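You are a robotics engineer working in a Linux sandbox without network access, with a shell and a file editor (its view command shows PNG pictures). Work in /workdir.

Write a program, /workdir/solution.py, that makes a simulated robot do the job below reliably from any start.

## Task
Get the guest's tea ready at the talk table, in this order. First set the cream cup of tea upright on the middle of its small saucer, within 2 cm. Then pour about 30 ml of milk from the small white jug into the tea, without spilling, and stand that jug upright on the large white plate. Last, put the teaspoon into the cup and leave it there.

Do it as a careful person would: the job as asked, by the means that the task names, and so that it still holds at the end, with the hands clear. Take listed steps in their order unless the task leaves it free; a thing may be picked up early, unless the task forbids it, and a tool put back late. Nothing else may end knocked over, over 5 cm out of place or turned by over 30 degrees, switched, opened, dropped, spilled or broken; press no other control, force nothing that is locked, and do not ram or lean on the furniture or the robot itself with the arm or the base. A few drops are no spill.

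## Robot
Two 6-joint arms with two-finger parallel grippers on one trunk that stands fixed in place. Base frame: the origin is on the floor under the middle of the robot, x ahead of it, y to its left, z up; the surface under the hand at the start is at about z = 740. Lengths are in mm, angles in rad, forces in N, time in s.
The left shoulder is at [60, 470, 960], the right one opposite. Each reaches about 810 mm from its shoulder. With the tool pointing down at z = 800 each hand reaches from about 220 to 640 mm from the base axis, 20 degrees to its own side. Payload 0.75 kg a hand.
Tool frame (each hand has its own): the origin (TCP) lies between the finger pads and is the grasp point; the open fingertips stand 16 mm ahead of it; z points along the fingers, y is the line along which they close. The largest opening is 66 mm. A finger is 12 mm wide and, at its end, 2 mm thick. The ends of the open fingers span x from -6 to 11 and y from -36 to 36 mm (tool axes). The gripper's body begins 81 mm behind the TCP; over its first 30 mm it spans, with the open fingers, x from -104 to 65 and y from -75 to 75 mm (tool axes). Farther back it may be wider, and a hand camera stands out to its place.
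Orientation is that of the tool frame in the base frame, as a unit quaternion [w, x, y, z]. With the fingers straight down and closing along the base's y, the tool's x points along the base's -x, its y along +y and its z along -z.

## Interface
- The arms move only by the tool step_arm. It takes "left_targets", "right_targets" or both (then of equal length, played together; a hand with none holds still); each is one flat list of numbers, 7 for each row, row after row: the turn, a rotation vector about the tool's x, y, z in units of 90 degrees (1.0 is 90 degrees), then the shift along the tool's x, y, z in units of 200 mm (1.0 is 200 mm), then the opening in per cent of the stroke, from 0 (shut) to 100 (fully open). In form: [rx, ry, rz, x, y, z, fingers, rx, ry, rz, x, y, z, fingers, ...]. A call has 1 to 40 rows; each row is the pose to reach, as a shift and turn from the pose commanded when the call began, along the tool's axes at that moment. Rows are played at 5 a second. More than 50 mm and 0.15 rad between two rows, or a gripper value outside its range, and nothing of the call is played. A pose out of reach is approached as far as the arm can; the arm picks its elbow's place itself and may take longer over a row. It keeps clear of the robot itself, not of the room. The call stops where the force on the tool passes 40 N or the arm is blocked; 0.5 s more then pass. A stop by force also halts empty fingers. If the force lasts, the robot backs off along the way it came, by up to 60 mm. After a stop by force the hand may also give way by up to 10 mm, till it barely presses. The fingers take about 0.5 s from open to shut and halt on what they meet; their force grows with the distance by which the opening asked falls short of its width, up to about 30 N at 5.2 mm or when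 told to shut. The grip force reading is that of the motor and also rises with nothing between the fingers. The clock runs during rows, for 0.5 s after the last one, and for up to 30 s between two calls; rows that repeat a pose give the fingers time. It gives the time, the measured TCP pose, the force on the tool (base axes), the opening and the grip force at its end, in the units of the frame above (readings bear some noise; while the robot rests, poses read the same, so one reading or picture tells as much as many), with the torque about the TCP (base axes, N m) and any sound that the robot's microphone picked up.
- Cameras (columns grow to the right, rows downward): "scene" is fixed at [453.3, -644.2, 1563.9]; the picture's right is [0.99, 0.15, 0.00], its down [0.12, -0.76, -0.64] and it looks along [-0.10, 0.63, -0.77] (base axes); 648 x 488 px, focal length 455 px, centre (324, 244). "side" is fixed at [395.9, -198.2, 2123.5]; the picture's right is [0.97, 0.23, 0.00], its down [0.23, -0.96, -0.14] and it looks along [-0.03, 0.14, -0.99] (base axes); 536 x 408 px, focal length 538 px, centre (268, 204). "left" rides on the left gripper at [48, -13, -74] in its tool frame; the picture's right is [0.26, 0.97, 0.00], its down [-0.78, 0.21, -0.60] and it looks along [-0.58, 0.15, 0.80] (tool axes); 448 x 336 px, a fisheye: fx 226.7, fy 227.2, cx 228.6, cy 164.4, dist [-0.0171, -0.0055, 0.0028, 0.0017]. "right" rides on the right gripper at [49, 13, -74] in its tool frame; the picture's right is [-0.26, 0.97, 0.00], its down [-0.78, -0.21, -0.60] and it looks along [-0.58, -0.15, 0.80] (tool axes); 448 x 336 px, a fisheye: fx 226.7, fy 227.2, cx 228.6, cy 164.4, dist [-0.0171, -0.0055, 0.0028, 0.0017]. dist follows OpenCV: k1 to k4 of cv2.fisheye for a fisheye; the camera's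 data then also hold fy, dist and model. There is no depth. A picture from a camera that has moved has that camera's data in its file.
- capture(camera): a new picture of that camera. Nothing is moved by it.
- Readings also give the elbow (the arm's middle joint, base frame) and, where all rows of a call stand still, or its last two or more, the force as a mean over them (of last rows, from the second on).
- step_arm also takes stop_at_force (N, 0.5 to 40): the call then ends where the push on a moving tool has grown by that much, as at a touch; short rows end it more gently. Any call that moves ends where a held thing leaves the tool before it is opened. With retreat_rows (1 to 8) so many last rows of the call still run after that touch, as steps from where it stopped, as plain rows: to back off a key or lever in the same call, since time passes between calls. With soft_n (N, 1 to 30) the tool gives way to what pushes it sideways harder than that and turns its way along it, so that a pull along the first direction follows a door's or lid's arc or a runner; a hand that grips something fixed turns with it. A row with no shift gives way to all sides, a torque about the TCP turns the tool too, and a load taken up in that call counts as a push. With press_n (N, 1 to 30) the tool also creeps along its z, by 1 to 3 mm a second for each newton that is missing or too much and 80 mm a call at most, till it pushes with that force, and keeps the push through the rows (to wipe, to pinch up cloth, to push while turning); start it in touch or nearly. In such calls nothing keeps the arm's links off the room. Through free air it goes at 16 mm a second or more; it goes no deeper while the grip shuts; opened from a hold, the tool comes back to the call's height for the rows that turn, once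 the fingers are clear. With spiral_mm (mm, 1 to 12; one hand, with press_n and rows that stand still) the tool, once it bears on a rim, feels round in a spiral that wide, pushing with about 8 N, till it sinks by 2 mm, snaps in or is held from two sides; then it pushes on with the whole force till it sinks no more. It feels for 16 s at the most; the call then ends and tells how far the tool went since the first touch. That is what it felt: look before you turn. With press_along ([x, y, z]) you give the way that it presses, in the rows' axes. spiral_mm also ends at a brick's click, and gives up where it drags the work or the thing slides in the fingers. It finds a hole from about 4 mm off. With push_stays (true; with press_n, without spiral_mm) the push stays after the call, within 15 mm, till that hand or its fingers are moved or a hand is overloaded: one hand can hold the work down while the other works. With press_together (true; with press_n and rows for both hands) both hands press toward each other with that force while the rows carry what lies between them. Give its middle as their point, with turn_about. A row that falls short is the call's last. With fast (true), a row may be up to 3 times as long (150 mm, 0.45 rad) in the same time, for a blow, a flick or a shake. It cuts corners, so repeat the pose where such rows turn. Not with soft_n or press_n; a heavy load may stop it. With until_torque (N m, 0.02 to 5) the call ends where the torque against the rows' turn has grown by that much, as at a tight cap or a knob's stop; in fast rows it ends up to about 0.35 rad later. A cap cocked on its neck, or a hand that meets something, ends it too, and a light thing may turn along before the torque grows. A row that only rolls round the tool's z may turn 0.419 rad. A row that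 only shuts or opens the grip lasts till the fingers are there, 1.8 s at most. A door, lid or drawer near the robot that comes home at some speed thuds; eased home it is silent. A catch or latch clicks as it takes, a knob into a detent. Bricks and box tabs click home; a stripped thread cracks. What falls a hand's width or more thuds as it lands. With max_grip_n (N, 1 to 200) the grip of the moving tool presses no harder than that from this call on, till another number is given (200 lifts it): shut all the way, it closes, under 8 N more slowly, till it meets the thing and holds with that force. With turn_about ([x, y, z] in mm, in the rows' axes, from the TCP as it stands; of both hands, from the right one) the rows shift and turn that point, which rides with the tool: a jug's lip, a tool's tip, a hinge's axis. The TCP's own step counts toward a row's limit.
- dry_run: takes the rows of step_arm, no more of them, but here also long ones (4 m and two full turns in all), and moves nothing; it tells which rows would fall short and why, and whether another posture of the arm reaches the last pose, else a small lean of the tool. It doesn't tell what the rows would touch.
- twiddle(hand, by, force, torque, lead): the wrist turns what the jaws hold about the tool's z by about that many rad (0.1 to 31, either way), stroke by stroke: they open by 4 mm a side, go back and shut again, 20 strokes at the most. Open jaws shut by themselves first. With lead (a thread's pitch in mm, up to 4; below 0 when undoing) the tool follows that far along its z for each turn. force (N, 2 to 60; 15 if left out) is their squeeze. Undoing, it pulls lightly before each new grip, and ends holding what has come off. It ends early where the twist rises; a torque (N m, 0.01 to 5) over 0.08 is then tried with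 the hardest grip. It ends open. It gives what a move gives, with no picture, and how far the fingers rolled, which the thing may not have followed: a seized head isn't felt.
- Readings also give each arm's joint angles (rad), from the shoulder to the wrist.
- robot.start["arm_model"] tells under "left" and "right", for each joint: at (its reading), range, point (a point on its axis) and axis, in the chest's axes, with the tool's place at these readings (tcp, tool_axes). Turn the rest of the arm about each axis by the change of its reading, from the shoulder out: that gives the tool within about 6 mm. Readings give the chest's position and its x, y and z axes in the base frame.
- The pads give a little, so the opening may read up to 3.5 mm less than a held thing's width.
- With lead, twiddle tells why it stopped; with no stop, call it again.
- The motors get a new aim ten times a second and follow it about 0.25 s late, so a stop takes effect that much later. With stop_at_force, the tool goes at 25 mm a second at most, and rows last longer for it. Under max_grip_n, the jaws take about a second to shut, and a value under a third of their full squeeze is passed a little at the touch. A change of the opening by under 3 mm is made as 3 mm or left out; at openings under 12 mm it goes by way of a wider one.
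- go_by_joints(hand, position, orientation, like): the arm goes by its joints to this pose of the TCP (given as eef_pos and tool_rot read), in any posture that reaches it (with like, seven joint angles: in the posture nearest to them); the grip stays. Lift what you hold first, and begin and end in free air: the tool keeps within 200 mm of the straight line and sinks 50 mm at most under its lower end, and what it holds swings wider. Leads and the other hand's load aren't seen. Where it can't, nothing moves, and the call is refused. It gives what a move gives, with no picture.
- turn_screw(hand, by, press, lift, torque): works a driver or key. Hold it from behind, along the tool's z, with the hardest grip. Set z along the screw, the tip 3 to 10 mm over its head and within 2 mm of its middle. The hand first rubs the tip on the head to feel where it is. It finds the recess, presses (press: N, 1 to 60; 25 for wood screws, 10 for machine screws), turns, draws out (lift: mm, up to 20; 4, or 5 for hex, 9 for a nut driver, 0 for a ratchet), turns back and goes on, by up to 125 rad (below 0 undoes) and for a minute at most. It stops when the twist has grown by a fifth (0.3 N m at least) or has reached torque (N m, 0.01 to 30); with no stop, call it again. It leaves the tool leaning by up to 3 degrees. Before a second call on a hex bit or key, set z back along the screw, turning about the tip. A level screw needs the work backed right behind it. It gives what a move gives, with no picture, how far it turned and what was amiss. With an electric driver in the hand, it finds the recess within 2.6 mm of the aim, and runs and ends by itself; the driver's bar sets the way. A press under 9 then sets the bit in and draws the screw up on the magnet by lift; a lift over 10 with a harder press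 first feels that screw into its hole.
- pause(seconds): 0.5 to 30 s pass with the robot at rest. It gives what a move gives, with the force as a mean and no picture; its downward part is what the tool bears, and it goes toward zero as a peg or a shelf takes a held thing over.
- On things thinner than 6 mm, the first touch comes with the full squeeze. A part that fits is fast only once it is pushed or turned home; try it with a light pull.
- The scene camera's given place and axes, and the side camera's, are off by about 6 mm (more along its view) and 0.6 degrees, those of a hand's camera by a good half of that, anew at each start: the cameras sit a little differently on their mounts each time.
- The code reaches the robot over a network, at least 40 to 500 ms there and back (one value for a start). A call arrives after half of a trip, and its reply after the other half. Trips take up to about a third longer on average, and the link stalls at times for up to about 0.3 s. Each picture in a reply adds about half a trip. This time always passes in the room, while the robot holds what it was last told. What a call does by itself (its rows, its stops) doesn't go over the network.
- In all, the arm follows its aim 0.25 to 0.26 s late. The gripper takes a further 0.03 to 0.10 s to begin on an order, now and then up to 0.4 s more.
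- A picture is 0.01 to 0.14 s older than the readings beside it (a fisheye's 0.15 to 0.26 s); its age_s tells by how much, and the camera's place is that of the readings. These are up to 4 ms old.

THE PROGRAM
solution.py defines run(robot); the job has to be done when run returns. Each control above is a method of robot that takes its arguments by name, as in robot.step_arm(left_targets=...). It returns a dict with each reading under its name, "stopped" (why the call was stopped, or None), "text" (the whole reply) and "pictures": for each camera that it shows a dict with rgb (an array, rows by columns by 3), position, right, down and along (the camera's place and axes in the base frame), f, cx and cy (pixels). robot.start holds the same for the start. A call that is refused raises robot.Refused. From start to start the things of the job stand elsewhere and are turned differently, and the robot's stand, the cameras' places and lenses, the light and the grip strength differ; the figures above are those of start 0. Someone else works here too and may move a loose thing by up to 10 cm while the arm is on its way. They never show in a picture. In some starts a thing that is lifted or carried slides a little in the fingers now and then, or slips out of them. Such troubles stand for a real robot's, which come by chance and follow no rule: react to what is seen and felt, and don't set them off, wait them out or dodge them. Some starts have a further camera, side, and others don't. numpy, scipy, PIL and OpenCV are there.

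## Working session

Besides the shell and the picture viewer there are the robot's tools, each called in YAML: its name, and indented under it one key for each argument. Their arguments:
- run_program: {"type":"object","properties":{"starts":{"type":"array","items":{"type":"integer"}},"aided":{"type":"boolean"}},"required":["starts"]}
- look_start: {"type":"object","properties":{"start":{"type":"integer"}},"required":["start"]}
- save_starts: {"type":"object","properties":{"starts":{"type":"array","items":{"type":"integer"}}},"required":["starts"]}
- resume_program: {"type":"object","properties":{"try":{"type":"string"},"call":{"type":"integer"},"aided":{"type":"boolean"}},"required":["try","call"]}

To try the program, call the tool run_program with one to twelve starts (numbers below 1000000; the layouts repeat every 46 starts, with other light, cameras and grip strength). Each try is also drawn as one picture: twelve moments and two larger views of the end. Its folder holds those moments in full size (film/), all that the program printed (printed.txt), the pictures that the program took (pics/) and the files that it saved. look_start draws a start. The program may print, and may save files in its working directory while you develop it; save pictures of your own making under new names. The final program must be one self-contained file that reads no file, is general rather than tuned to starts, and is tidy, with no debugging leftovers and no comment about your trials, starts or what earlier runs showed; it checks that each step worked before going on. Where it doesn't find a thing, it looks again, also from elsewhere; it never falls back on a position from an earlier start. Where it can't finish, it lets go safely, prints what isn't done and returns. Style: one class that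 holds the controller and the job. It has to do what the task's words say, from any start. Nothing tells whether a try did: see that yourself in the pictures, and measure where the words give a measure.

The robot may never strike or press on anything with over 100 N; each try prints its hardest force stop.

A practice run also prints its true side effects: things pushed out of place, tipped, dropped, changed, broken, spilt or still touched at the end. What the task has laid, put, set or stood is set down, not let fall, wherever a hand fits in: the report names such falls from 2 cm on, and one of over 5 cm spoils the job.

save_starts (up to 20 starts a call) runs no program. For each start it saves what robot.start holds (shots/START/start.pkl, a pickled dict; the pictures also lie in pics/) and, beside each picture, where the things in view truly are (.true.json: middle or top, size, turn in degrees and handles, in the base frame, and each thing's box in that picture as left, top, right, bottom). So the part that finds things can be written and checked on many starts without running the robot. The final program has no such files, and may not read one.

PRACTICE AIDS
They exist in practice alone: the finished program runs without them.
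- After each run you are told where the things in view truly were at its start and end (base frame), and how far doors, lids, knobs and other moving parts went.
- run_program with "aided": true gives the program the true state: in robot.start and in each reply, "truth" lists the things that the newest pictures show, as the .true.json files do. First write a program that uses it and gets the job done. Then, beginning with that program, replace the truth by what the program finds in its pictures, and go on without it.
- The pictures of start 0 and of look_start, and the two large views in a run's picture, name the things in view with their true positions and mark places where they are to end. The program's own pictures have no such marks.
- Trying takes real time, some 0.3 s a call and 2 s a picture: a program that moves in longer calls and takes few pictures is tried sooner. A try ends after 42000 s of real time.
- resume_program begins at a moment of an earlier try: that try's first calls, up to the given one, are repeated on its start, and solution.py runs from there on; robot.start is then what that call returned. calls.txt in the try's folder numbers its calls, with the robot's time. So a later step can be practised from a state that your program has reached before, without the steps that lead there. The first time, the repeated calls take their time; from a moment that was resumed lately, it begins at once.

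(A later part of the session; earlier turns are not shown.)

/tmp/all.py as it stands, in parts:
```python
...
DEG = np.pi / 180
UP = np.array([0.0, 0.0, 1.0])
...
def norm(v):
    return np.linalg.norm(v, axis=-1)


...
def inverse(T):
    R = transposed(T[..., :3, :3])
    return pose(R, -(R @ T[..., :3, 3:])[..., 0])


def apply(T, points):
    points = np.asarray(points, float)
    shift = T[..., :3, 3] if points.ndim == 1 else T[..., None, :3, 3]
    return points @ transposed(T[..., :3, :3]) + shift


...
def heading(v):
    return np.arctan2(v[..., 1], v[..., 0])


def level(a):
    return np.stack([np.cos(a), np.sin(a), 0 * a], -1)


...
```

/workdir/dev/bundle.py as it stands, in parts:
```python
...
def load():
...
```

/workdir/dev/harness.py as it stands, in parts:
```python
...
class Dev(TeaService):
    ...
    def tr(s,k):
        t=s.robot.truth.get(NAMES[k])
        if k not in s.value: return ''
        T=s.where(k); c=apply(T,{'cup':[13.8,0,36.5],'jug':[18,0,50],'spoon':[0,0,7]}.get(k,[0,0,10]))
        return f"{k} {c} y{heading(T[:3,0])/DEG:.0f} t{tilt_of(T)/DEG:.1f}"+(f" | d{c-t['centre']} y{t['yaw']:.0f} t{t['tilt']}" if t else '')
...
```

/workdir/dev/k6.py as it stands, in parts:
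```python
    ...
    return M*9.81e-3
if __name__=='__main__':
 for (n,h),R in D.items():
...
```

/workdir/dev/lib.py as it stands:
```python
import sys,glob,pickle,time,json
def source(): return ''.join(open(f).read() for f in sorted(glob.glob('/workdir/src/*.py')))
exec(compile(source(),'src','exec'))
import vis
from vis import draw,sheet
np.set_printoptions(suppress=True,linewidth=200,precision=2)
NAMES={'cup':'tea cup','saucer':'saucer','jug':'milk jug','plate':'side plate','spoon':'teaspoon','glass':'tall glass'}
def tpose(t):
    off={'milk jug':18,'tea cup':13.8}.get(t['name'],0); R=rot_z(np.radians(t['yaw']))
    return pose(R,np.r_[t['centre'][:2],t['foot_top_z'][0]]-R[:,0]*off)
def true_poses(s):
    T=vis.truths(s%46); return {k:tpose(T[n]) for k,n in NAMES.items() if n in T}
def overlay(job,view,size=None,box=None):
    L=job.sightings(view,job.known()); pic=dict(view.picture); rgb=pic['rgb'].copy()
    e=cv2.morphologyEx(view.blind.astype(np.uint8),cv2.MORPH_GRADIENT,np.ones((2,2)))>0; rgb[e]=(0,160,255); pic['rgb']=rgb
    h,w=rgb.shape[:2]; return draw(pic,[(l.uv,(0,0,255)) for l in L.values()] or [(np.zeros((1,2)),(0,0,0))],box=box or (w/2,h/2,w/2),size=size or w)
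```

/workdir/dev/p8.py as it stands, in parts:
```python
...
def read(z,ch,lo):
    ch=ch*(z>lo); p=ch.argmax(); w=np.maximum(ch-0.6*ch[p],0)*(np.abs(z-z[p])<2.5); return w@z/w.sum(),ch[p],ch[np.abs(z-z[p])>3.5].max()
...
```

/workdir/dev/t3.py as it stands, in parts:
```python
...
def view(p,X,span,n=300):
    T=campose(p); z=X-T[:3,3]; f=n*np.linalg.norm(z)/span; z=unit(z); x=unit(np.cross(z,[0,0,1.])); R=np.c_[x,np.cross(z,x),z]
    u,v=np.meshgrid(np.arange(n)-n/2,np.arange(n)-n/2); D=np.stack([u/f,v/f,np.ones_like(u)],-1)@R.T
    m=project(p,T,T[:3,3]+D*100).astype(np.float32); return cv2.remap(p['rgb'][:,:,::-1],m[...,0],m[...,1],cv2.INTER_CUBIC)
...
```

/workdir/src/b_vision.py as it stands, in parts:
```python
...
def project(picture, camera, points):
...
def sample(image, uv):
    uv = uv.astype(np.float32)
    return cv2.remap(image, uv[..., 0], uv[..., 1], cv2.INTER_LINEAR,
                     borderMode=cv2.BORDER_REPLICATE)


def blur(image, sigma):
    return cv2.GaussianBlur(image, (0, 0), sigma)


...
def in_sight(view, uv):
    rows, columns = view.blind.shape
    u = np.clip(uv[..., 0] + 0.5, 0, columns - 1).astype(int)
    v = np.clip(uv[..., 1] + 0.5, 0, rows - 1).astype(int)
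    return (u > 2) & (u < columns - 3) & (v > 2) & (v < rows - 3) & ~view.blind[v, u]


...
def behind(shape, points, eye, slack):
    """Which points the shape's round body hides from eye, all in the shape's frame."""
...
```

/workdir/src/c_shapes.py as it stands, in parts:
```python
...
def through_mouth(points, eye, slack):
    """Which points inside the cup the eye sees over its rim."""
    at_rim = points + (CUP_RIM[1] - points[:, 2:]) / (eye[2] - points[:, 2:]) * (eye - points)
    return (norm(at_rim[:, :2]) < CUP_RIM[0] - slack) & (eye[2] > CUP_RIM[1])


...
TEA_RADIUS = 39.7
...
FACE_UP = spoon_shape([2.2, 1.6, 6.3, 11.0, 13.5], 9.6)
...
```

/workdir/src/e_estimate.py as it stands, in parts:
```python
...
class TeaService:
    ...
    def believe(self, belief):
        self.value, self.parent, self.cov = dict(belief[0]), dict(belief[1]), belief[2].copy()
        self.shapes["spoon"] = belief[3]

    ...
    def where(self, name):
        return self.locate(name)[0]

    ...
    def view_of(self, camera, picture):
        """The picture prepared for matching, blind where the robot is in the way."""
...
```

run_program:
  starts: [101,102,103,105,106,107]
  aided: true

```text
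start 101: the program ran to its end; ended at 1039 s after 431 calls; force stops 0; side effects: none; picture: runs/037_start101/film.png
truly, at the start (base frame, mm): tea cup middle [467.0, 170.0, 777.0], turned -90.0 degrees; saucer middle [517.0, 20.0, 751.0], turned -100.0 degrees; milk jug middle [510.0, -158.0, 790.0], turned -154.0 degrees; side plate middle [293.0, -260.0, 750.0], turned 101.0 degrees; teaspoon middle [248.0, 20.0, 747.0], turned -45.0 degrees; mist colour leaf middle [450.0, 378.0, 742.0], turned to 0.0 degrees (shut 0.0, open 360.0); dove colour leaf middle [436.0, 388.0, 742.0], turned to 0.0 degrees (shut 0.0, open 360.0); salt colour leaf middle [466.0, 373.0, 742.0], turned to 0.0 degrees (shut 0.0, open 360.0); paper colour leaf middle [424.0, 401.0, 743.0], turned to 0.0 degrees (shut 0.0, open 360.0); cloud colour leaf middle [483.0, 372.0, 741.0], turned to 0.0 degrees (shut 0.0, open 360.0); frost colour leaf middle [500.0, 377.0, 741.0], turned to -0.0 degrees (shut 0.0, open 360.0); cool whites fan deck cover middle [417.0, 418.0, 743.0], turned to 0.0 degrees (shut 0.0, open 360.0); cool whites fan deck middle [417.0, 418.0, 743.0], turned -165.0 degrees; snow colour leaf middle [515.0, 385.0, 741.0], turned to -0.0 degrees (shut 0.0, open 360.0); tall glass middle [646.0, -86.0, 815.0], turned -90.0 degrees; salt colour leaf middle [307.0, 465.0, 747.0], turned to 0.0 degrees (shut 0.0, open 360.0)
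truly, at the end (base frame, mm): tea cup middle [522.0, 8.0, 782.0], turned -75.0 degrees; saucer middle [517.0, 20.0, 751.0], turned -100.0 degrees; milk jug middle [279.0, -251.0, 796.0], turned 150.0 degrees; side plate middle [293.0, -260.0, 750.0], turned 100.0 degrees; teaspoon middle [526.0, 41.0, 803.0], turned -82.0 degrees; paint pot lid middle [413.0, -707.0, 969.0], turned -110.0 degrees; paint pot lid middle [461.0, -631.0, 969.0], turned -96.0 degrees; paint pot middle [413.0, -707.0, 937.0], turned -110.0 degrees; paint pot middle [461.0, -631.0, 937.0], turned -96.0 degrees; paint pot lid middle [436.0, -672.0, 889.0], turned -109.0 degrees; paint pot lid middle [390.0, -743.0, 889.0], turned -98.0 degrees; paint pot lid middle [479.0, -601.0, 889.0], turned -92.0 degrees; flyer middle [273.0, -513.0, 760.0], its own corners [[222.0, -407.0, 760.0], [219.0, -617.0, 760.0], [324.0, -619.0, 760.0], [327.0, -409.0, 760.0]], 100% lying open; flyer middle [285.0, -516.0, 760.0], its own corners [[230.0, -412.0, 760.0], [235.0, -622.0, 760.0], [340.0, -620.0, 760.0], [335.0, -410.0, 760.0]], 100% lying open; paint pot middle [436.0, -672.0, 858.0], turned -109.0 degrees; banded flyer bundle middle [267.0, -512.0, 750.0], turned -89.0 degrees
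truly, parts that move: mist colour leaf turns from 0 (shut) to 360 (open) degrees: 0 at the start, 0 to 0 on the way, 0 at the end; dove colour leaf turns from 0 (shut) to 360 (open) degrees: 0 at the start, 0 to 0 on the way, 0 at the end; salt colour leaf turns from 0 (shut) to 360 (open) degrees: 0 at the start, 0 to 0 on the way, 0 at the end; paper colour leaf turns from 0 (shut) to 360 (open) degrees: 0 at the start, 0 to 0 on the way, 0 at the end; cloud colour leaf turns from 0 (shut) to 360 (open) degrees: 0 at the start, 0 to 0 on the way, 0 at the end; frost colour leaf turns from 0 (shut) to 360 (open) degrees: -0 at the start, -0 to -0 on the way, -0 at the end; cool whites fan deck cover turns from 0 (shut) to 360 (open) degrees: 0 at the start, 0 to 0 on the way, 0 at the end; snow colour leaf turns from 0 (shut) to 360 (open) degrees: -0 at the start, -0 to -0 on the way, -0 at the end
HITCH 359 the right arm stopped: stopped in row 3 (right hand): the held thing left the tool; the commanded pose is now the measured one
poured 28.9 real 2442s cpu 215s

start 102: the program ran to its end; ended at 1047 s after 528 calls; force stops 0; side effects: none; picture: runs/037_start102/film.png
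truly, at the start (base frame, mm): tea cup middle [324.0, 176.0, 777.0], turned -90.0 degrees; saucer middle [573.0, 25.0, 751.0], turned 10.0 degrees; milk jug middle [514.0, -312.0, 790.0], turned -90.0 degrees; side plate middle [340.0, -283.0, 750.0], turned 164.0 degrees; teaspoon middle [325.0, -60.0, 747.0], turned 104.0 degrees; dove colour leaf middle [486.0, 338.0, 742.0], turned to 0.0 degrees (shut 0.0, open 360.0); mist colour leaf middle [500.0, 328.0, 742.0], turned to 0.0 degrees (shut 0.0, open 360.0); paper colour leaf middle [474.0, 351.0, 743.0], turned to 0.0 degrees (shut 0.0, open 360.0); salt colour leaf middle [516.0, 323.0, 742.0], turned to 0.0 degrees (shut 0.0, open 360.0); cool whites fan deck cover middle [467.0, 368.0, 743.0], turned to 0.0 degrees (shut 0.0, open 360.0); cool whites fan deck middle [467.0, 368.0, 743.0], turned -165.0 degrees; salt colour leaf middle [357.0, 414.0, 747.0], turned to 0.0 degrees (shut 0.0, open 360.0); mixed whites fan deck cover middle [357.0, 415.0, 747.0], turned to 0.0 degrees (shut 0.0, open 360.0); snow colour leaf middle [357.0, 414.0, 746.0], turned to 0.0 degrees (shut 0.0, open 360.0); cloud colour leaf middle [534.0, 322.0, 741.0], turned to 0.0 degrees (shut 0.0, open 360.0); chalk colour leaf middle [357.0, 414.0, 744.0], turned to 0.0 degrees (shut 0.0, open 360.0)
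truly, at the end (base frame, mm): tea cup middle [582.0, 18.0, 782.0], turned -30.0 degrees; saucer middle [573.0, 25.0, 751.0], turned 10.0 degrees; milk jug middle [325.0, -271.0, 796.0], turned 151.0 degrees; side plate middle [340.0, -283.0, 750.0], turned 164.0 degrees; teaspoon middle [588.0, 34.0, 802.0], turned -171.0 degrees; flyer middle [323.0, -563.0, 760.0], its own corners [[272.0, -457.0, 760.0], [269.0, -667.0, 760.0], [374.0, -669.0, 760.0], [377.0, -459.0, 760.0]], 100% lying open; flyer middle [335.0, -566.0, 760.0], its own corners [[280.0, -462.0, 760.0], [285.0, -672.0, 760.0], [390.0, -670.0, 760.0], [385.0, -460.0, 760.0]], 100% lying open; banded flyer bundle middle [317.0, -562.0, 750.0], turned -90.0 degrees; paint pot lid middle [511.0, -681.0, 969.0], turned -96.0 degrees; paint pot lid middle [463.0, -757.0, 969.0], turned -110.0 degrees; linen colour leaf middle [329.0, 543.0, 742.0], turned to -0.0 degrees (shut 0.0, open 360.0); oat milk colour leaf middle [322.0, 526.0, 741.0], turned to -0.0 degrees (shut 0.0, open 360.0); butter colour leaf middle [342.0, 558.0, 742.0], turned to -0.0 degrees (shut 0.0, open 360.0); ivory colour leaf middle [320.0, 507.0, 741.0], turned to -0.0 degrees (shut 0.0, open 360.0); paint pot middle [511.0, -681.0, 937.0], turned -96.0 degrees; almond colour leaf middle [361.0, 569.0, 742.0], turned to -0.0 degrees (shut 0.0, open 360.0)
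truly, parts that move: dove colour leaf turns from 0 (shut) to 360 (open) degrees: 0 at the start, 0 to 0 on the way, 0 at the end; mist colour leaf turns from 0 (shut) to 360 (open) degrees: 0 at the start, 0 to 0 on the way, 0 at the end; paper colour leaf turns from 0 (shut) to 360 (open) degrees: 0 at the start, 0 to 0 on the way, 0 at the end; salt colour leaf turns from 0 (shut) to 360 (open) degrees: 0 at the start, 0 to 0 on the way, 0 at the end; cool whites fan deck cover turns from 0 (shut) to 360 (open) degrees: 0 at the start, 0 to 0 on the way, 0 at the end; salt colour leaf turns from 0 (shut) to 360 (open) degrees: 0 at the start, 0 to 0 on the way, 0 at the end; mixed whites fan deck cover turns from 0 (shut) to 360 (open) degrees: 0 at the start, 0 to 0 on the way, 0 at the end; snow colour leaf turns from 0 (shut) to 360 (open) degrees: 0 at the start, 0 to 0 on the way, 0 at the end
HITCH 397 the spoon is not where it was seen
HITCH 426 the right arm stopped: stopped in row 13 (right hand): the held thing left the tool; the commanded pose is now the measured one
poured 30.2 real 2384s cpu 237s

start 103: the program ran to its end; ended at 886 s after 391 calls; force stops 0; side effects: none; picture: runs/037_start103/film.png
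truly, at the start (base frame, mm): tea cup middle [419.0, 164.0, 777.0], turned -90.0 degrees; saucer middle [436.0, 5.0, 751.0], turned -26.0 degrees; milk jug middle [587.0, -13.0, 790.0], turned 81.0 degrees; side plate middle [377.0, -253.0, 750.0], turned -176.0 degrees; teaspoon middle [288.0, -30.0, 747.0], turned -93.0 degrees
truly, at the end (base frame, mm): tea cup middle [442.0, -5.0, 782.0], turned -60.0 degrees; saucer middle [436.0, 5.0, 751.0], turned -26.0 degrees; milk jug middle [372.0, -270.0, 796.0], turned -103.0 degrees; side plate middle [377.0, -253.0, 750.0], turned -176.0 degrees; teaspoon middle [434.0, 35.0, 805.0], turned -90.0 degrees; paint pot lid middle [463.0, -707.0, 969.0], turned -110.0 degrees; paint pot lid middle [511.0, -631.0, 969.0], turned -96.0 degrees; paint pot middle [463.0, -707.0, 937.0], turned -110.0 degrees; flyer middle [323.0, -513.0, 760.0], its own corners [[272.0, -407.0, 760.0], [269.0, -617.0, 760.0], [374.0, -619.0, 760.0], [377.0, -409.0, 760.0]], 100% lying open; paint pot middle [511.0, -631.0, 937.0], turned -96.0 degrees; flyer middle [335.0, -516.0, 760.0], its own corners [[280.0, -412.0, 760.0], [285.0, -622.0, 760.0], [390.0, -620.0, 760.0], [385.0, -410.0, 760.0]], 100% lying open; banded flyer bundle middle [317.0, -512.0, 750.0], turned -90.0 degrees; paint pot lid middle [486.0, -672.0, 889.0], turned -109.0 degrees; ivory colour leaf middle [320.0, 557.0, 741.0], turned to -0.0 degrees (shut 0.0, open 360.0); oat milk colour leaf middle [322.0, 576.0, 741.0], turned to -0.0 degrees (shut 0.0, open 360.0); paint pot lid middle [440.0, -743.0, 889.0], turned -98.0 degrees
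truly, parts that move: ivory colour leaf turns from 0 (shut) to 360 (open) degrees: -0 at the start, -0 to -0 on the way, -0 at the end; oat milk colour leaf turns from 0 (shut) to 360 (open) degrees: -0 at the start, -0 to -0 on the way, -0 at the end; linen colour leaf turns from 0 (shut) to 360 (open) degrees: -0 at the start, -0 to -0 on the way, -0 at the end; butter colour leaf turns from 0 (shut) to 360 (open) degrees: -0 at the start, -0 to -0 on the way, -0 at the end; almond colour leaf turns from 0 (shut) to 360 (open) degrees: -0 at the start, -0 to -0 on the way, -0 at the end; mixed whites fan deck cover turns from 0 (shut) to 360 (open) degrees: 0 at the start, 0 to 0 on the way, 0 at the end; salt colour leaf turns from 0 (shut) to 360 (open) degrees: 0 at the start, 0 to 0 on the way, 0 at the end; snow colour leaf turns from 0 (shut) to 360 (open) degrees: 0 at the start, 0 to 0 on the way, -0 at the end
poured 27.6 real 1950s cpu 195s

start 105: the program ran to its end; ended at 923 s after 423 calls; force stops 0; side effects: none; picture: runs/037_start105/film.png
truly, at the start (base frame, mm): tea cup middle [553.0, 195.0, 777.0], turned -90.0 degrees; saucer middle [552.0, 21.0, 751.0], turned 54.0 degrees; milk jug middle [617.0, -278.0, 790.0], turned -78.0 degrees; side plate middle [416.0, -237.0, 750.0], turned 154.0 degrees; teaspoon middle [353.0, 141.0, 747.0], turned 112.0 degrees; dove colour leaf middle [536.0, 388.0, 742.0], turned to 0.0 degrees (shut 0.0, open 360.0); mist colour leaf middle [550.0, 378.0, 742.0], turned to 0.0 degrees (shut 0.0, open 360.0); paper colour leaf middle [525.0, 401.0, 743.0], turned to 0.0 degrees (shut 0.0, open 360.0); salt colour leaf middle [566.0, 373.0, 742.0], turned to 0.0 degrees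 (shut 0.0, open 360.0); cool whites fan deck cover middle [517.0, 418.0, 743.0], turned to 0.0 degrees (shut 0.0, open 360.0); salt colour leaf middle [407.0, 464.0, 747.0], turned to 0.0 degrees (shut 0.0, open 360.0); mixed whites fan deck cover middle [407.0, 465.0, 747.0], turned to 0.0 degrees (shut 0.0, open 360.0); snow colour leaf middle [407.0, 464.0, 746.0], turned to 0.0 degrees (shut 0.0, open 360.0); chalk colour leaf middle [407.0, 464.0, 744.0], turned to 0.0 degrees (shut 0.0, open 360.0); almond colour leaf middle [407.0, 464.0, 743.0], turned to 0.0 degrees (shut 0.0, open 360.0); oat milk colour leaf middle [407.0, 464.0, 742.0], turned to 0.0 degrees (shut 0.0, open 360.0)
truly, at the end (base frame, mm): tea cup middle [556.0, 10.0, 782.0], turned -73.0 degrees; saucer middle [552.0, 21.0, 751.0], turned 54.0 degrees; milk jug middle [433.0, -231.0, 796.0], turned 15.0 degrees; side plate middle [416.0, -237.0, 750.0], turned 154.0 degrees; teaspoon middle [569.0, 6.0, 803.0], turned 136.0 degrees; flyer middle [373.0, -513.0, 760.0], its own corners [[322.0, -407.0, 760.0], [319.0, -617.0, 760.0], [424.0, -619.0, 760.0], [427.0, -409.0, 760.0]], 100% lying open; flyer middle [385.0, -516.0, 760.0], its own corners [[330.0, -412.0, 760.0], [335.0, -622.0, 760.0], [440.0, -620.0, 760.0], [435.0, -410.0, 760.0]], 100% lying open; banded flyer bundle middle [367.0, -512.0, 750.0], turned -90.0 degrees; paint pot lid middle [513.0, -707.0, 969.0], turned -110.0 degrees; ivory colour leaf middle [370.0, 557.0, 741.0], turned to -0.0 degrees (shut 0.0, open 360.0); oat milk colour leaf middle [372.0, 576.0, 741.0], turned to -0.0 degrees (shut 0.0, open 360.0); paint pot middle [513.0, -707.0, 937.0], turned -110.0 degrees; linen colour leaf middle [379.0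, 593.0, 742.0], turned to -0.0 degrees (shut 0.0, open 360.0); paint pot lid middle [561.0, -631.0, 969.0], turned -96.0 degrees; butter colour leaf middle [392.0, 608.0, 742.0], turned to -0.0 degrees (shut 0.0, open 360.0); paint pot lid middle [490.0, -743.0, 889.0], turned -98.0 degrees
truly, parts that move: dove colour leaf turns from 0 (shut) to 360 (open) degrees: 0 at the start, 0 to 0 on the way, 0 at the end; mist colour leaf turns from 0 (shut) to 360 (open) degrees: 0 at the start, 0 to 0 on the way, 0 at the end; paper colour leaf turns from 0 (shut) to 360 (open) degrees: 0 at the start, 0 to 0 on the way, 0 at the end; salt colour leaf turns from 0 (shut) to 360 (open) degrees: 0 at the start, 0 to 0 on the way, 0 at the end; cool whites fan deck cover turns from 0 (shut) to 360 (open) degrees: 0 at the start, 0 to 0 on the way, 0 at the end; salt colour leaf turns from 0 (shut) to 360 (open) degrees: 0 at the start, 0 to 0 on the way, 0 at the end; mixed whites fan deck cover turns from 0 (shut) to 360 (open) degrees: 0 at the start, 0 to 0 on the way, 0 at the end; snow colour leaf turns from 0 (shut) to 360 (open) degrees: 0 at the start, 0 to 0 on the way, 0 at the end
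poured 31.4 real 2267s cpu 256s

start 106: the program ran to its end; ended at 413 s after 209 calls; force stops 0; side effects: none; picture: runs/037_start106/film.png
truly, at the start (base frame, mm): tea cup middle [327.0, 105.0, 777.0], turned -90.0 degrees; saucer middle [468.0, -115.0, 751.0], turned -109.0 degrees; milk jug middle [596.0, -297.0, 790.0], turned -88.0 degrees; side plate middle [377.0, -313.0, 750.0], turned 179.0 degrees; teaspoon middle [346.0, -100.0, 747.0], turned 98.0 degrees; tall glass middle [696.0, -186.0, 815.0], turned -90.0 degrees
truly, at the end (base frame, mm): tea cup middle [465.0, -126.0, 782.0], turned -105.0 degrees; saucer middle [468.0, -115.0, 751.0], turned -109.0 degrees; milk jug middle [566.0, -218.0, 790.0], turned -45.0 degrees; side plate middle [377.0, -313.0, 750.0], turned 179.0 degrees; teaspoon middle [346.0, -100.0, 747.0], turned 98.0 degrees; flyer middle [323.0, -613.0, 760.0], its own corners [[272.0, -507.0, 760.0], [269.0, -717.0, 760.0], [374.0, -719.0, 760.0], [377.0, -509.0, 760.0]], 100% lying open; flyer middle [335.0, -616.0, 760.0], its own corners [[280.0, -512.0, 760.0], [285.0, -722.0, 760.0], [390.0, -720.0, 760.0], [385.0, -510.0, 760.0]], 100% lying open; banded flyer bundle middle [317.0, -612.0, 750.0], turned -90.0 degrees; linen colour leaf middle [329.0, 493.0, 742.0], turned to -0.0 degrees (shut 0.0, open 360.0); butter colour leaf middle [342.0, 508.0, 742.0], turned to -0.0 degrees (shut 0.0, open 360.0); oat milk colour leaf middle [322.0, 476.0, 741.0], turned to -0.0 degrees (shut 0.0, open 360.0); almond colour leaf middle [361.0, 519.0, 742.0], turned to -0.0 degrees (shut 0.0, open 360.0); ivory colour leaf middle [320.0, 457.0, 741.0], turned to -0.0 degrees (shut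 0.0, open 360.0); paint pot lid middle [511.0, -731.0, 969.0], turned -96.0 degrees; shell colour leaf middle [383.0, 523.0, 742.0], turned to -0.0 degrees (shut 0.0, open 360.0); paint pot middle [511.0, -731.0, 937.0], turned -96.0 degrees
truly, parts that move: dove colour leaf turns from 0 (shut) to 360 (open) degrees: 0 at the start, 0 to 0 on the way, 0 at the end; paper colour leaf turns from 0 (shut) to 360 (open) degrees: 0 at the start, 0 to 0 on the way, 0 at the end; mixed whites fan deck cover turns from 0 (shut) to 360 (open) degrees: 0 at the start, 0 to 0 on the way, 0 at the end; salt colour leaf turns from 0 (shut) to 360 (open) degrees: 0 at the start, 0 to 0 on the way, 0 at the end; mist colour leaf turns from 0 (shut) to 360 (open) degrees: 0 at the start, 0 to 0 on the way, 0 at the end; snow colour leaf turns from 0 (shut) to 360 (open) degrees: 0 at the start, 0 to 0 on the way, -0 at the end; chalk colour leaf turns from 0 (shut) to 360 (open) degrees: 0 at the start, 0 to 0 on the way, 0 at the end; almond colour leaf turns from 0 (shut) to 360 (open) degrees: 0 at the start, 0 to 0 on the way, -0 at the end
Not done, as only -10 ml of milk went into the tea: pour 30 ml of milk into the tea; stand the jug on the plate; put the spoon into the cup; leave all in its place.
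poured -10.1 real 1545s cpu 78s

start 107: the program ran to its end; ended at 1074 s after 486 calls; force stops 0; side effects: none; picture: runs/037_start107/film.png
truly, at the start (base frame, mm): tea cup middle [515.0, 186.0, 777.0], turned -90.0 degrees; saucer middle [583.0, 26.0, 751.0], turned 80.0 degrees; milk jug middle [644.0, -157.0, 790.0], turned 88.0 degrees; side plate middle [419.0, -250.0, 750.0], turned 108.0 degrees; teaspoon middle [395.0, 95.0, 747.0], turned -51.0 degrees; dove colour leaf middle [536.0, 388.0, 742.0], turned to 0.0 degrees (shut 0.0, open 360.0); mist colour leaf middle [550.0, 378.0, 742.0], turned to 0.0 degrees (shut 0.0, open 360.0); paper colour leaf middle [524.0, 401.0, 743.0], turned to 0.0 degrees (shut 0.0, open 360.0); salt colour leaf middle [566.0, 373.0, 742.0], turned to 0.0 degrees (shut 0.0, open 360.0); cool whites fan deck cover middle [517.0, 418.0, 743.0], turned to 0.0 degrees (shut 0.0, open 360.0); salt colour leaf middle [407.0, 465.0, 747.0], turned to 0.0 degrees (shut 0.0, open 360.0); mixed whites fan deck cover middle [407.0, 465.0, 747.0], turned to 0.0 degrees (shut 0.0, open 360.0); snow colour leaf middle [407.0, 465.0, 746.0], turned to 0.0 degrees (shut 0.0, open 360.0); cool whites fan deck middle [517.0, 418.0, 743.0], turned -165.0 degrees; chalk colour leaf middle [407.0, 465.0, 744.0], turned to 0.0 degrees (shut 0.0, open 360.0); almond colour leaf middle [407.0, 465.0, 743.0], turned to 0.0 degrees (shut 0.0, open 360.0)
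truly, at the end (base frame, mm): tea cup middle [594.0, 20.0, 782.0], turned -31.0 degrees; saucer middle [583.0, 26.0, 751.0], turned 81.0 degrees; milk jug middle [427.0, -263.0, 796.0], turned -59.0 degrees; side plate middle [419.0, -250.0, 750.0], turned 108.0 degrees; teaspoon middle [613.0, 26.0, 807.0], turned -178.0 degrees; flyer middle [373.0, -513.0, 760.0], its own corners [[322.0, -407.0, 760.0], [319.0, -617.0, 760.0], [424.0, -619.0, 760.0], [427.0, -409.0, 760.0]], 100% lying open; flyer middle [385.0, -516.0, 760.0], its own corners [[330.0, -412.0, 760.0], [335.0, -622.0, 760.0], [440.0, -620.0, 760.0], [435.0, -410.0, 760.0]], 100% lying open; banded flyer bundle middle [367.0, -512.0, 750.0], turned -89.0 degrees; paint pot lid middle [513.0, -707.0, 969.0], turned -110.0 degrees; paint pot middle [513.0, -707.0, 937.0], turned -110.0 degrees; ivory colour leaf middle [370.0, 557.0, 741.0], turned to -0.0 degrees (shut 0.0, open 360.0); paint pot lid middle [561.0, -631.0, 969.0], turned -96.0 degrees; paint pot lid middle [490.0, -743.0, 889.0], turned -98.0 degrees; paint pot middle [561.0, -631.0, 937.0], turned -96.0 degrees; paint pot lid middle [536.0, -672.0, 889.0], turned -109.0 degrees; mixed whites fan deck cover middle [407.0, 465.0, 747.0], turned to 0.0 degrees (shut 0.0, open 360.0)
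truly, parts that move: dove colour leaf turns from 0 (shut) to 360 (open) degrees: 0 at the start, 0 to 0 on the way, 0 at the end; mist colour leaf turns from 0 (shut) to 360 (open) degrees: 0 at the start, 0 to 0 on the way, 0 at the end; paper colour leaf turns from 0 (shut) to 360 (open) degrees: 0 at the start, 0 to 0 on the way, 0 at the end; salt colour leaf turns from 0 (shut) to 360 (open) degrees: 0 at the start, 0 to 0 on the way, 0 at the end; cool whites fan deck cover turns from 0 (shut) to 360 (open) degrees: 0 at the start, 0 to 0 on the way, 0 at the end; salt colour leaf turns from 0 (shut) to 360 (open) degrees: 0 at the start, 0 to 0 on the way, 0 at the end; mixed whites fan deck cover turns from 0 (shut) to 360 (open) degrees: 0 at the start, 0 to 0 on the way, 0 at the end; snow colour leaf turns from 0 (shut) to 360 (open) degrees: 0 at the start, 0 to 0 on the way, -0 at the end
poured 28.6 real 2207s cpu 273s
```

```bash
cd /workdir; grep -E "TEA|PICK|measure|pour_watched" runs/037_start106/trace.txt | cut -c1-170; cd dev; export OMP_NUM_THREADS=1; python3 c2.py 037_start106 "tags('measure','pour_watched')" cup 60 400 4 raw
```

```text
7 PICK cup right sector-89 az-170 pitch50 xz-0.6 risk0
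64 PICK jug right sector-32 az50 pitch70 xz-0.3 risk0
113 left pour_watched cup60 sau59 jug64 pla59 spo39 gla35 | jug [ 533.3 -171.1  851.5] y-44 t34.3 | d[-0.7  7.9 -0.5] y-45 t34 w65.9
113 TEA 44.18 ml0.0 tilt34.3 far241 el27 t230.7
122 left measure cup55 sau57 jug61 pla56 gla33 | jug [ 530.1 -168.6  857.8] y-44 t42.1 | d[ 0.1  7.4 -0.2] y-46 t42 w65.9
122 TEA 44.13 ml-0.2 tilt42.1 far240 el27 t248.1
131 left measure cup56 sau60 jug51 pla59 spo31 gla36 | jug [ 529.4 -169.8  859. ] y-44 t44.3 | d[0.4 8.2 0. ] y-47 t46 w65.9
131 TEA 44.07 ml-0.5 tilt44.3 far239 el27 t264.4
140 left measure cup52 sau52 jug50 pla58 spo32 gla39 | jug [ 529.  -166.8  861.7] y-45 t48.9 | d[1.  8.2 0.7] y-48 t50 w65.9
140 TEA 44.50 ml1.5 tilt48.9 far238 el26 t281.2
149 left measure cup53 sau58 jug51 pla47 spo27 gla38 | jug [ 528.4 -166.7  862.9] y-45 t52.8 | d[ 1.4  8.3 -0.1] y-48 t54 w65.9
149 TEA 47.24 ml14.4 tilt52.8 far238 el26 t297.3
158 left measure cup42 sau46 jug69 pla61 spo27 gla45 | jug [ 526.3 -167.4  861.7] y-49 t55.7 | d[ 0.3  7.6 -1.3] y-49 t56 w65.9
158 TEA 41.94 ml-10.5 tilt55.7 far238 el26 t312.9
167 left measure cup48 sau58 jug66 pla59 spo31 gla41 | jug [ 527.5 -164.8  864.8] y-46 t60.1 | d[ 0.5  7.2 -0.2] y-45 t61 w65.9
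167 TEA 42.47 ml-8.0 tilt60.1 far238 el26 t329.6
176 left measure cup50 sau58 jug64 pla48 spo40 gla42 | jug [ 525.6 -163.6  868.8] y-46 t65.1 | d[ 0.6  7.4 -0.2] y-45 t66 w65.9
176 TEA 42.03 ml-10.1 tilt65.1 far237 el26 t345.3
```

View /workdir/dev/v.png

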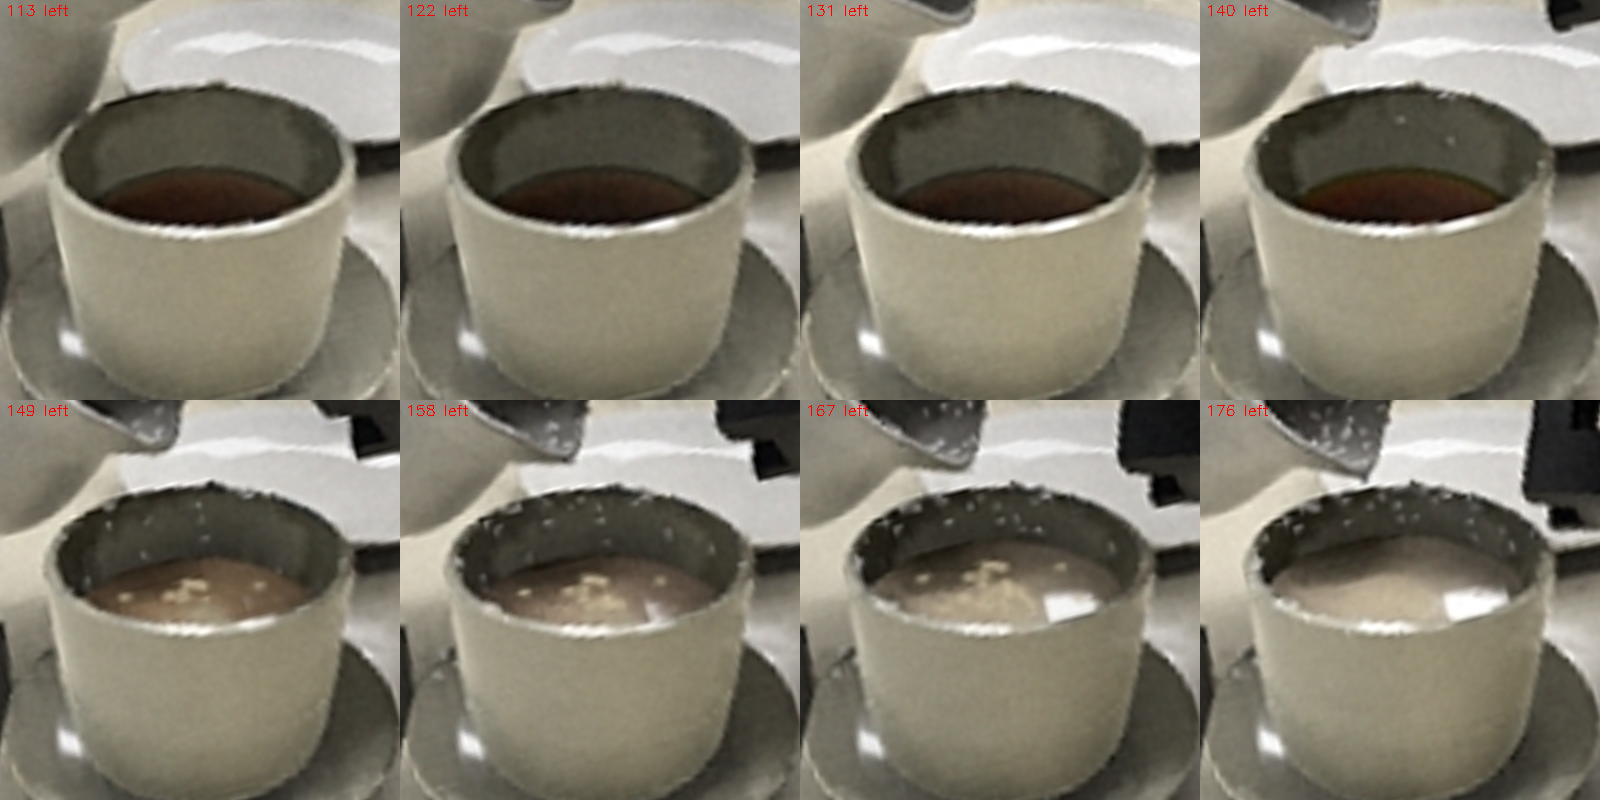

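```bash
cd /workdir/dev; export OMP_NUM_THREADS=1; cat > q8.py <<'EOF'
from lib import *
import os
D=pickle.load(open('/tmp/tea.pkl','rb')) if os.path.exists('/tmp/tea.pkl') else {}
for run in sorted(sum([glob.glob(f'/workdir/runs/{p}*') for p in sys.argv[1:]],[])):
    name=run.split('/')[-1]
    if name in D or not os.path.exists(run+'/log.pkl'): continue
    try: L=pickle.load(open(run+'/log.pkl','rb'))
    except Exception: continue
    if not any('tea_eye' in e for e in L): continue
    j=TeaService(Record(start=L[0]['r'])); rows=[]; tr={int(l.split()[0]):l.split() for l in open(run+'/trace.txt') if ' TEA ' in l}; top=None
    for i,e in enumerate(L):
        if 'left_eef_pos' in e['r']: j.reading=e['r']
        t=[t for t in e['r'].get('truth') or [] if t['name']=='milk jug']
        if t: top=max(top or 0,t[0]['tilt'])
        if 'tea_eye' not in e: continue
        j.believe((*e['belief'][:3],FACE_UP)); cam=e['args']['camera']; view=j.view_of(cam,e['r']['pictures'][cam]); eye=e['tea_eye']
        z=np.arange(36,66,0.1); around=heading(-eye[:3,3])+np.linspace(-72,72,73)*DEG
        wall=(TEA_RADIUS*level(around)+z[:,None,None]*UP).reshape(-1,3); uv=project(view.picture,eye,wall)
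        to_jug=inverse(j.where('jug'))@j.where('cup')
        seen=(in_sight(view,uv)&through_mouth(wall,eye[:3,3],4.5)&~behind(j.shapes['jug'],apply(to_jug,wall),apply(to_jug,eye[:3,3]),8))
        rows.append(dict(i=i,col=sample(blur(view.rgb,0.5),uv.reshape(len(z),-1,2)).astype(np.float16),seen=seen.reshape(len(z),-1),eye=eye,top=top,old=float(tr[i][2]) if i in tr else np.nan))
    D[name]=rows; del L
pickle.dump(D,open('/tmp/tea.pkl','wb')); print(len(D),sum(map(len,D.values())))
EOF
timeout 570 python3 q8.py 021 026 027 030 031 032 033 034 035 037
cat > q9.py <<'EOF'
from lib import *
D=pickle.load(open('/tmp/tea.pkl','rb')); z=np.arange(36,66,0.1)
def strips(names,read=None,out='/workdir/dev/v.png',n=7):
    rows=[]
    for name in names:
        ims=[]; R=read(D[name]) if read else None
        for k,r in list(enumerate(D[name]))[-n:]:
            c=r['col'].astype(np.float32); c=c*np.clip(200/np.percentile(c[r['seen']],90),1,2.5); c=np.where(r['seen'][...,None],c,c*0.3)
            im=cv2.resize(np.clip(c,0,255).astype(np.uint8)[::-1,:,::-1].copy(),(110,120),interpolation=cv2.INTER_AREA)
            if np.isfinite(r['old']): y=int((66-r['old'])*4); cv2.line(im,(0,y),(12,y),(0,0,255),1)
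            if R is not None and np.isfinite(R[k]): y=int((66-R[k])*4); cv2.line(im,(98,y),(110,y),(0,255,0),1)
            cv2.putText(im,f"{r['top']}",(2,10),0,0.35,(0,255,255),1); ims.append(im)
        ims=[np.zeros((120,110,3),np.uint8)]*(n-len(ims))+ims; row=np.hstack(ims); cv2.putText(row,name[:3]+name[9:].join(['_','']),(30,10),0,0.4,(255,255,0),1); rows.append(row)
    if len(rows)%2: rows.append(0*rows[0])
    h=len(rows)//2; cv2.imwrite(out,np.hstack([np.vstack(rows[:h]),np.vstack(rows[h:])]))
if __name__=='__main__': strips([n for n in sorted(D) if len(D[n])>1][eval(sys.argv[1])])
EOF
python3 q9.py "slice(-22,None)"
```

```text
58 369
```

View /workdir/dev/v.png

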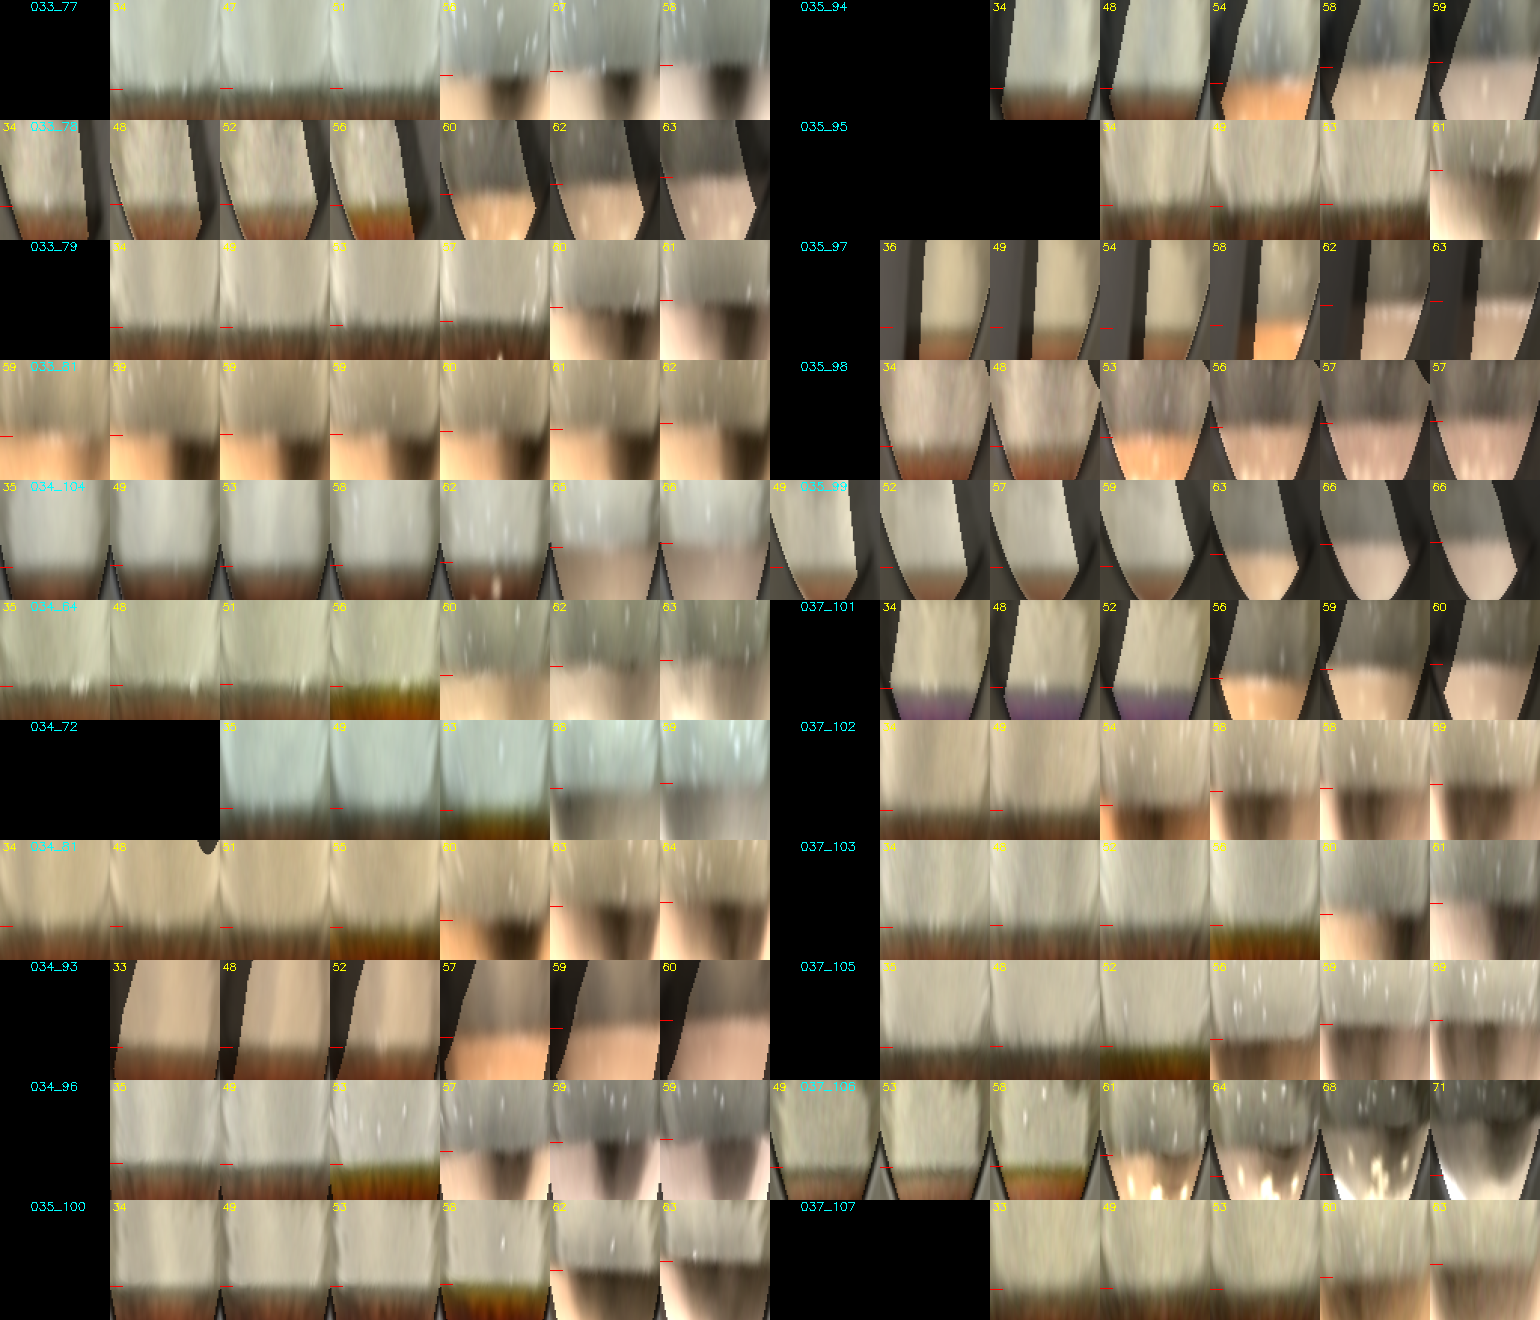

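```bash
cd /workdir/dev; export OMP_NUM_THREADS=1; cat > q10.py <<'EOF'
from q9 import *
def profile(r,kind,half=8,span=54):
    k=slice(36-span//2,37+span//2); c=r['col'].astype(np.float32)[:,k]; seen=r['seen'][:,k]
    if kind!='lin':
        c=100*np.log(c+15); m=c.mean(-1,keepdims=True); c=m+{'log':1,'c2':2,'c3':3,'c4':4}[kind]*(c-m)
    st=np.ma.array(norm(c[2*half:]-c[:-2*half]),mask=~(seen[2*half:]&seen[:-2*half]))
    return z[half:-half],np.ma.median(st,1).filled(0)*(st.count(1)>10)
def centre(zz,ch,peak):
    w=np.maximum(ch-0.6*ch[peak],0)*(np.abs(zz-zz[peak])<2.5); return w@zz/w.sum()
if __name__=='__main__':
  T={}
  for n,rows in D.items():
    t=[]
    for r in rows:
        zz,ch=profile(r,'lin'); ok=(zz>40)&(zz<61); t.append(centre(zz,ch,np.argmax(ch*ok)))
    T[n]=t
  T['037_start106'][-3:]=[49.3,53.3,57.5]
  for kind in ('lin','log','c2','c3','c4'):
    res=[]
    for n,rows in D.items():
        for k,r in enumerate(rows):
            zz,ch=profile(r,kind); t=T[n][k]; near=np.abs(zz-t)<1.3; pk=np.argmax(ch*near)
            above=ch[(zz>t+2.5)&(zz<max(61,t+3))].max(); lo=max(T[n][:k] or [42])-1.3; below=ch[(zz<t-2.5)&(zz>lo)].max(initial=0.1); allbelow=ch[(zz<t-2.5)&(zz>40)].max(initial=.1)
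            res.append((ch[pk]/above,ch[pk]/below,ch[pk]/allbelow,ch[pk],centre(zz,ch,pk)-t,n,k))
    print(kind)
    for c,lab in enumerate(('above','below','allbelow','peak')): print('  ',lab,[f"{r[c]:.1f}:{r[5][:3]}_{r[5][9:]}.{r[6]}" for r in sorted(res,key=lambda r:r[c])[:7]])
    d=np.array([r[4] for r in res]); first=np.array([T[r[5]][r[6]]<45.2 for r in res]); print('   shift dark',d[first].mean().round(2),d[first].std().round(2),'milky',d[~first].mean().round(2),d[~first].std().round(2))
EOF
python3 q10.py
```

```text
lin
   above ['1.3:034_104.5', '1.5:027_10.2', '1.6:027_10.3', '1.6:027_10.1', '1.6:032_70.4', '1.6:027_10.0', '1.7:027_10.5']
   below ['1.1:037_106.7', '1.1:037_106.5', '1.2:032_70.4', '1.5:033_81.4', '1.6:034_64.6', '1.6:027_10.0', '1.6:021_1.0']
   allbelow ['0.3:037_106.7', '0.7:037_106.5', '0.8:037_106.6', '1.2:032_70.4', '1.3:026_14.5', '1.5:034_64.6', '1.5:033_81.4']
   peak ['9.8:034_104.5', '10.1:034_104.6', '11.9:032_70.4', '12.3:033_81.4', '12.5:033_81.8', '12.9:026_8.4', '13.1:034_72.4']
   shift dark 0.0 0.0 milky -0.02 0.16
log
   above ['1.3:034_104.5', '1.5:033_81.21', '1.5:033_81.19', '1.5:033_81.20', '1.6:033_81.6', '1.6:033_81.22', '1.6:035_94.2']
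   below ['1.1:031_67.4', '1.2:027_10.0', '1.3:034_72.0', '1.3:021_1.0', '1.3:033_72.0', '1.3:021_16.0', '1.3:037_107.0']
   allbelow ['0.7:037_106.7', '1.0:037_106.5', '1.0:027_10.3', '1.0:034_72.2', '1.1:033_72.2', '1.1:021_1.5', '1.1:032_73.3']
   peak ['10.4:034_104.5', '10.5:034_104.6', '12.2:033_81.8', '12.2:033_81.4', '13.1:033_81.5', '13.8:033_81.11', '13.8:033_81.6']
   shift dark -0.5 0.25 milky 0.03 0.33
c2
   above ['1.5:035_94.2', '1.5:034_104.5', '1.5:033_81.6', '1.5:035_97.3', '1.5:033_81.4', '1.5:033_81.19', '1.6:031_64.4']
   below ['1.1:031_67.4', '1.1:027_10.0', '1.2:021_16.0', '1.2:030_2.0', '1.2:035_94.0', '1.2:021_1.0', '1.2:034_72.0']
   allbelow ['0.8:037_106.7', '0.9:027_10.3', '0.9:034_72.2', '1.0:033_72.2', '1.0:021_1.5', '1.0:037_103.3', '1.0:034_81.3']
   peak ['11.8:034_104.6', '12.8:034_104.5', '14.4:034_64.6', '15.5:034_72.4', '15.7:033_81.4', '16.1:033_81.11', '16.1:033_81.8']
   shift dark -0.67 0.33 milky 0.0 0.35
c3
   above ['1.3:033_81.17', '1.4:035_97.3', '1.4:035_98.2', '1.4:035_94.2', '1.4:033_81.6', '1.4:033_81.5', '1.4:033_81.20']
   below ['1.0:021_16.0', '1.0:021_1.0', '1.1:030_2.0', '1.1:035_94.0', '1.1:031_67.4', '1.1:034_72.0', '1.1:034_104.0']
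   allbelow ['0.8:037_106.7', '0.9:027_10.3', '0.9:034_72.2', '0.9:033_72.2', '0.9:037_103.3', '0.9:021_1.5', '0.9:034_81.3']
   peak ['13.6:034_104.6', '15.3:034_64.6', '15.9:034_104.5', '16.6:034_72.4', '18.2:034_64.4', '18.6:033_81.17', '19.1:027_10.6']
   shift dark -0.91 0.39 milky -0.02 0.42
c4
   above ['1.3:035_98.2', '1.3:035_97.3', '1.3:033_81.17', '1.4:031_64.4', '1.4:035_94.2', '1.4:034_93.3', '1.4:021_16.4']
   below ['0.9:021_16.0', '1.0:021_1.0', '1.0:035_94.0', '1.0:027_6.0', '1.0:034_72.0', '1.0:033_72.0', '1.0:030_2.0']
   allbelow ['0.8:037_106.7', '0.8:027_10.3', '0.8:034_72.2', '0.8:027_13.2', '0.9:033_72.2', '0.9:037_103.3', '0.9:021_1.5']
   peak ['16.0:034_104.6', '16.5:034_64.6', '18.0:034_72.4', '19.3:034_104.5', '20.3:027_10.6', '21.1:031_64.4', '21.1:034_64.4']
   shift dark -1.16 0.4 milky -0.06 0.48
```

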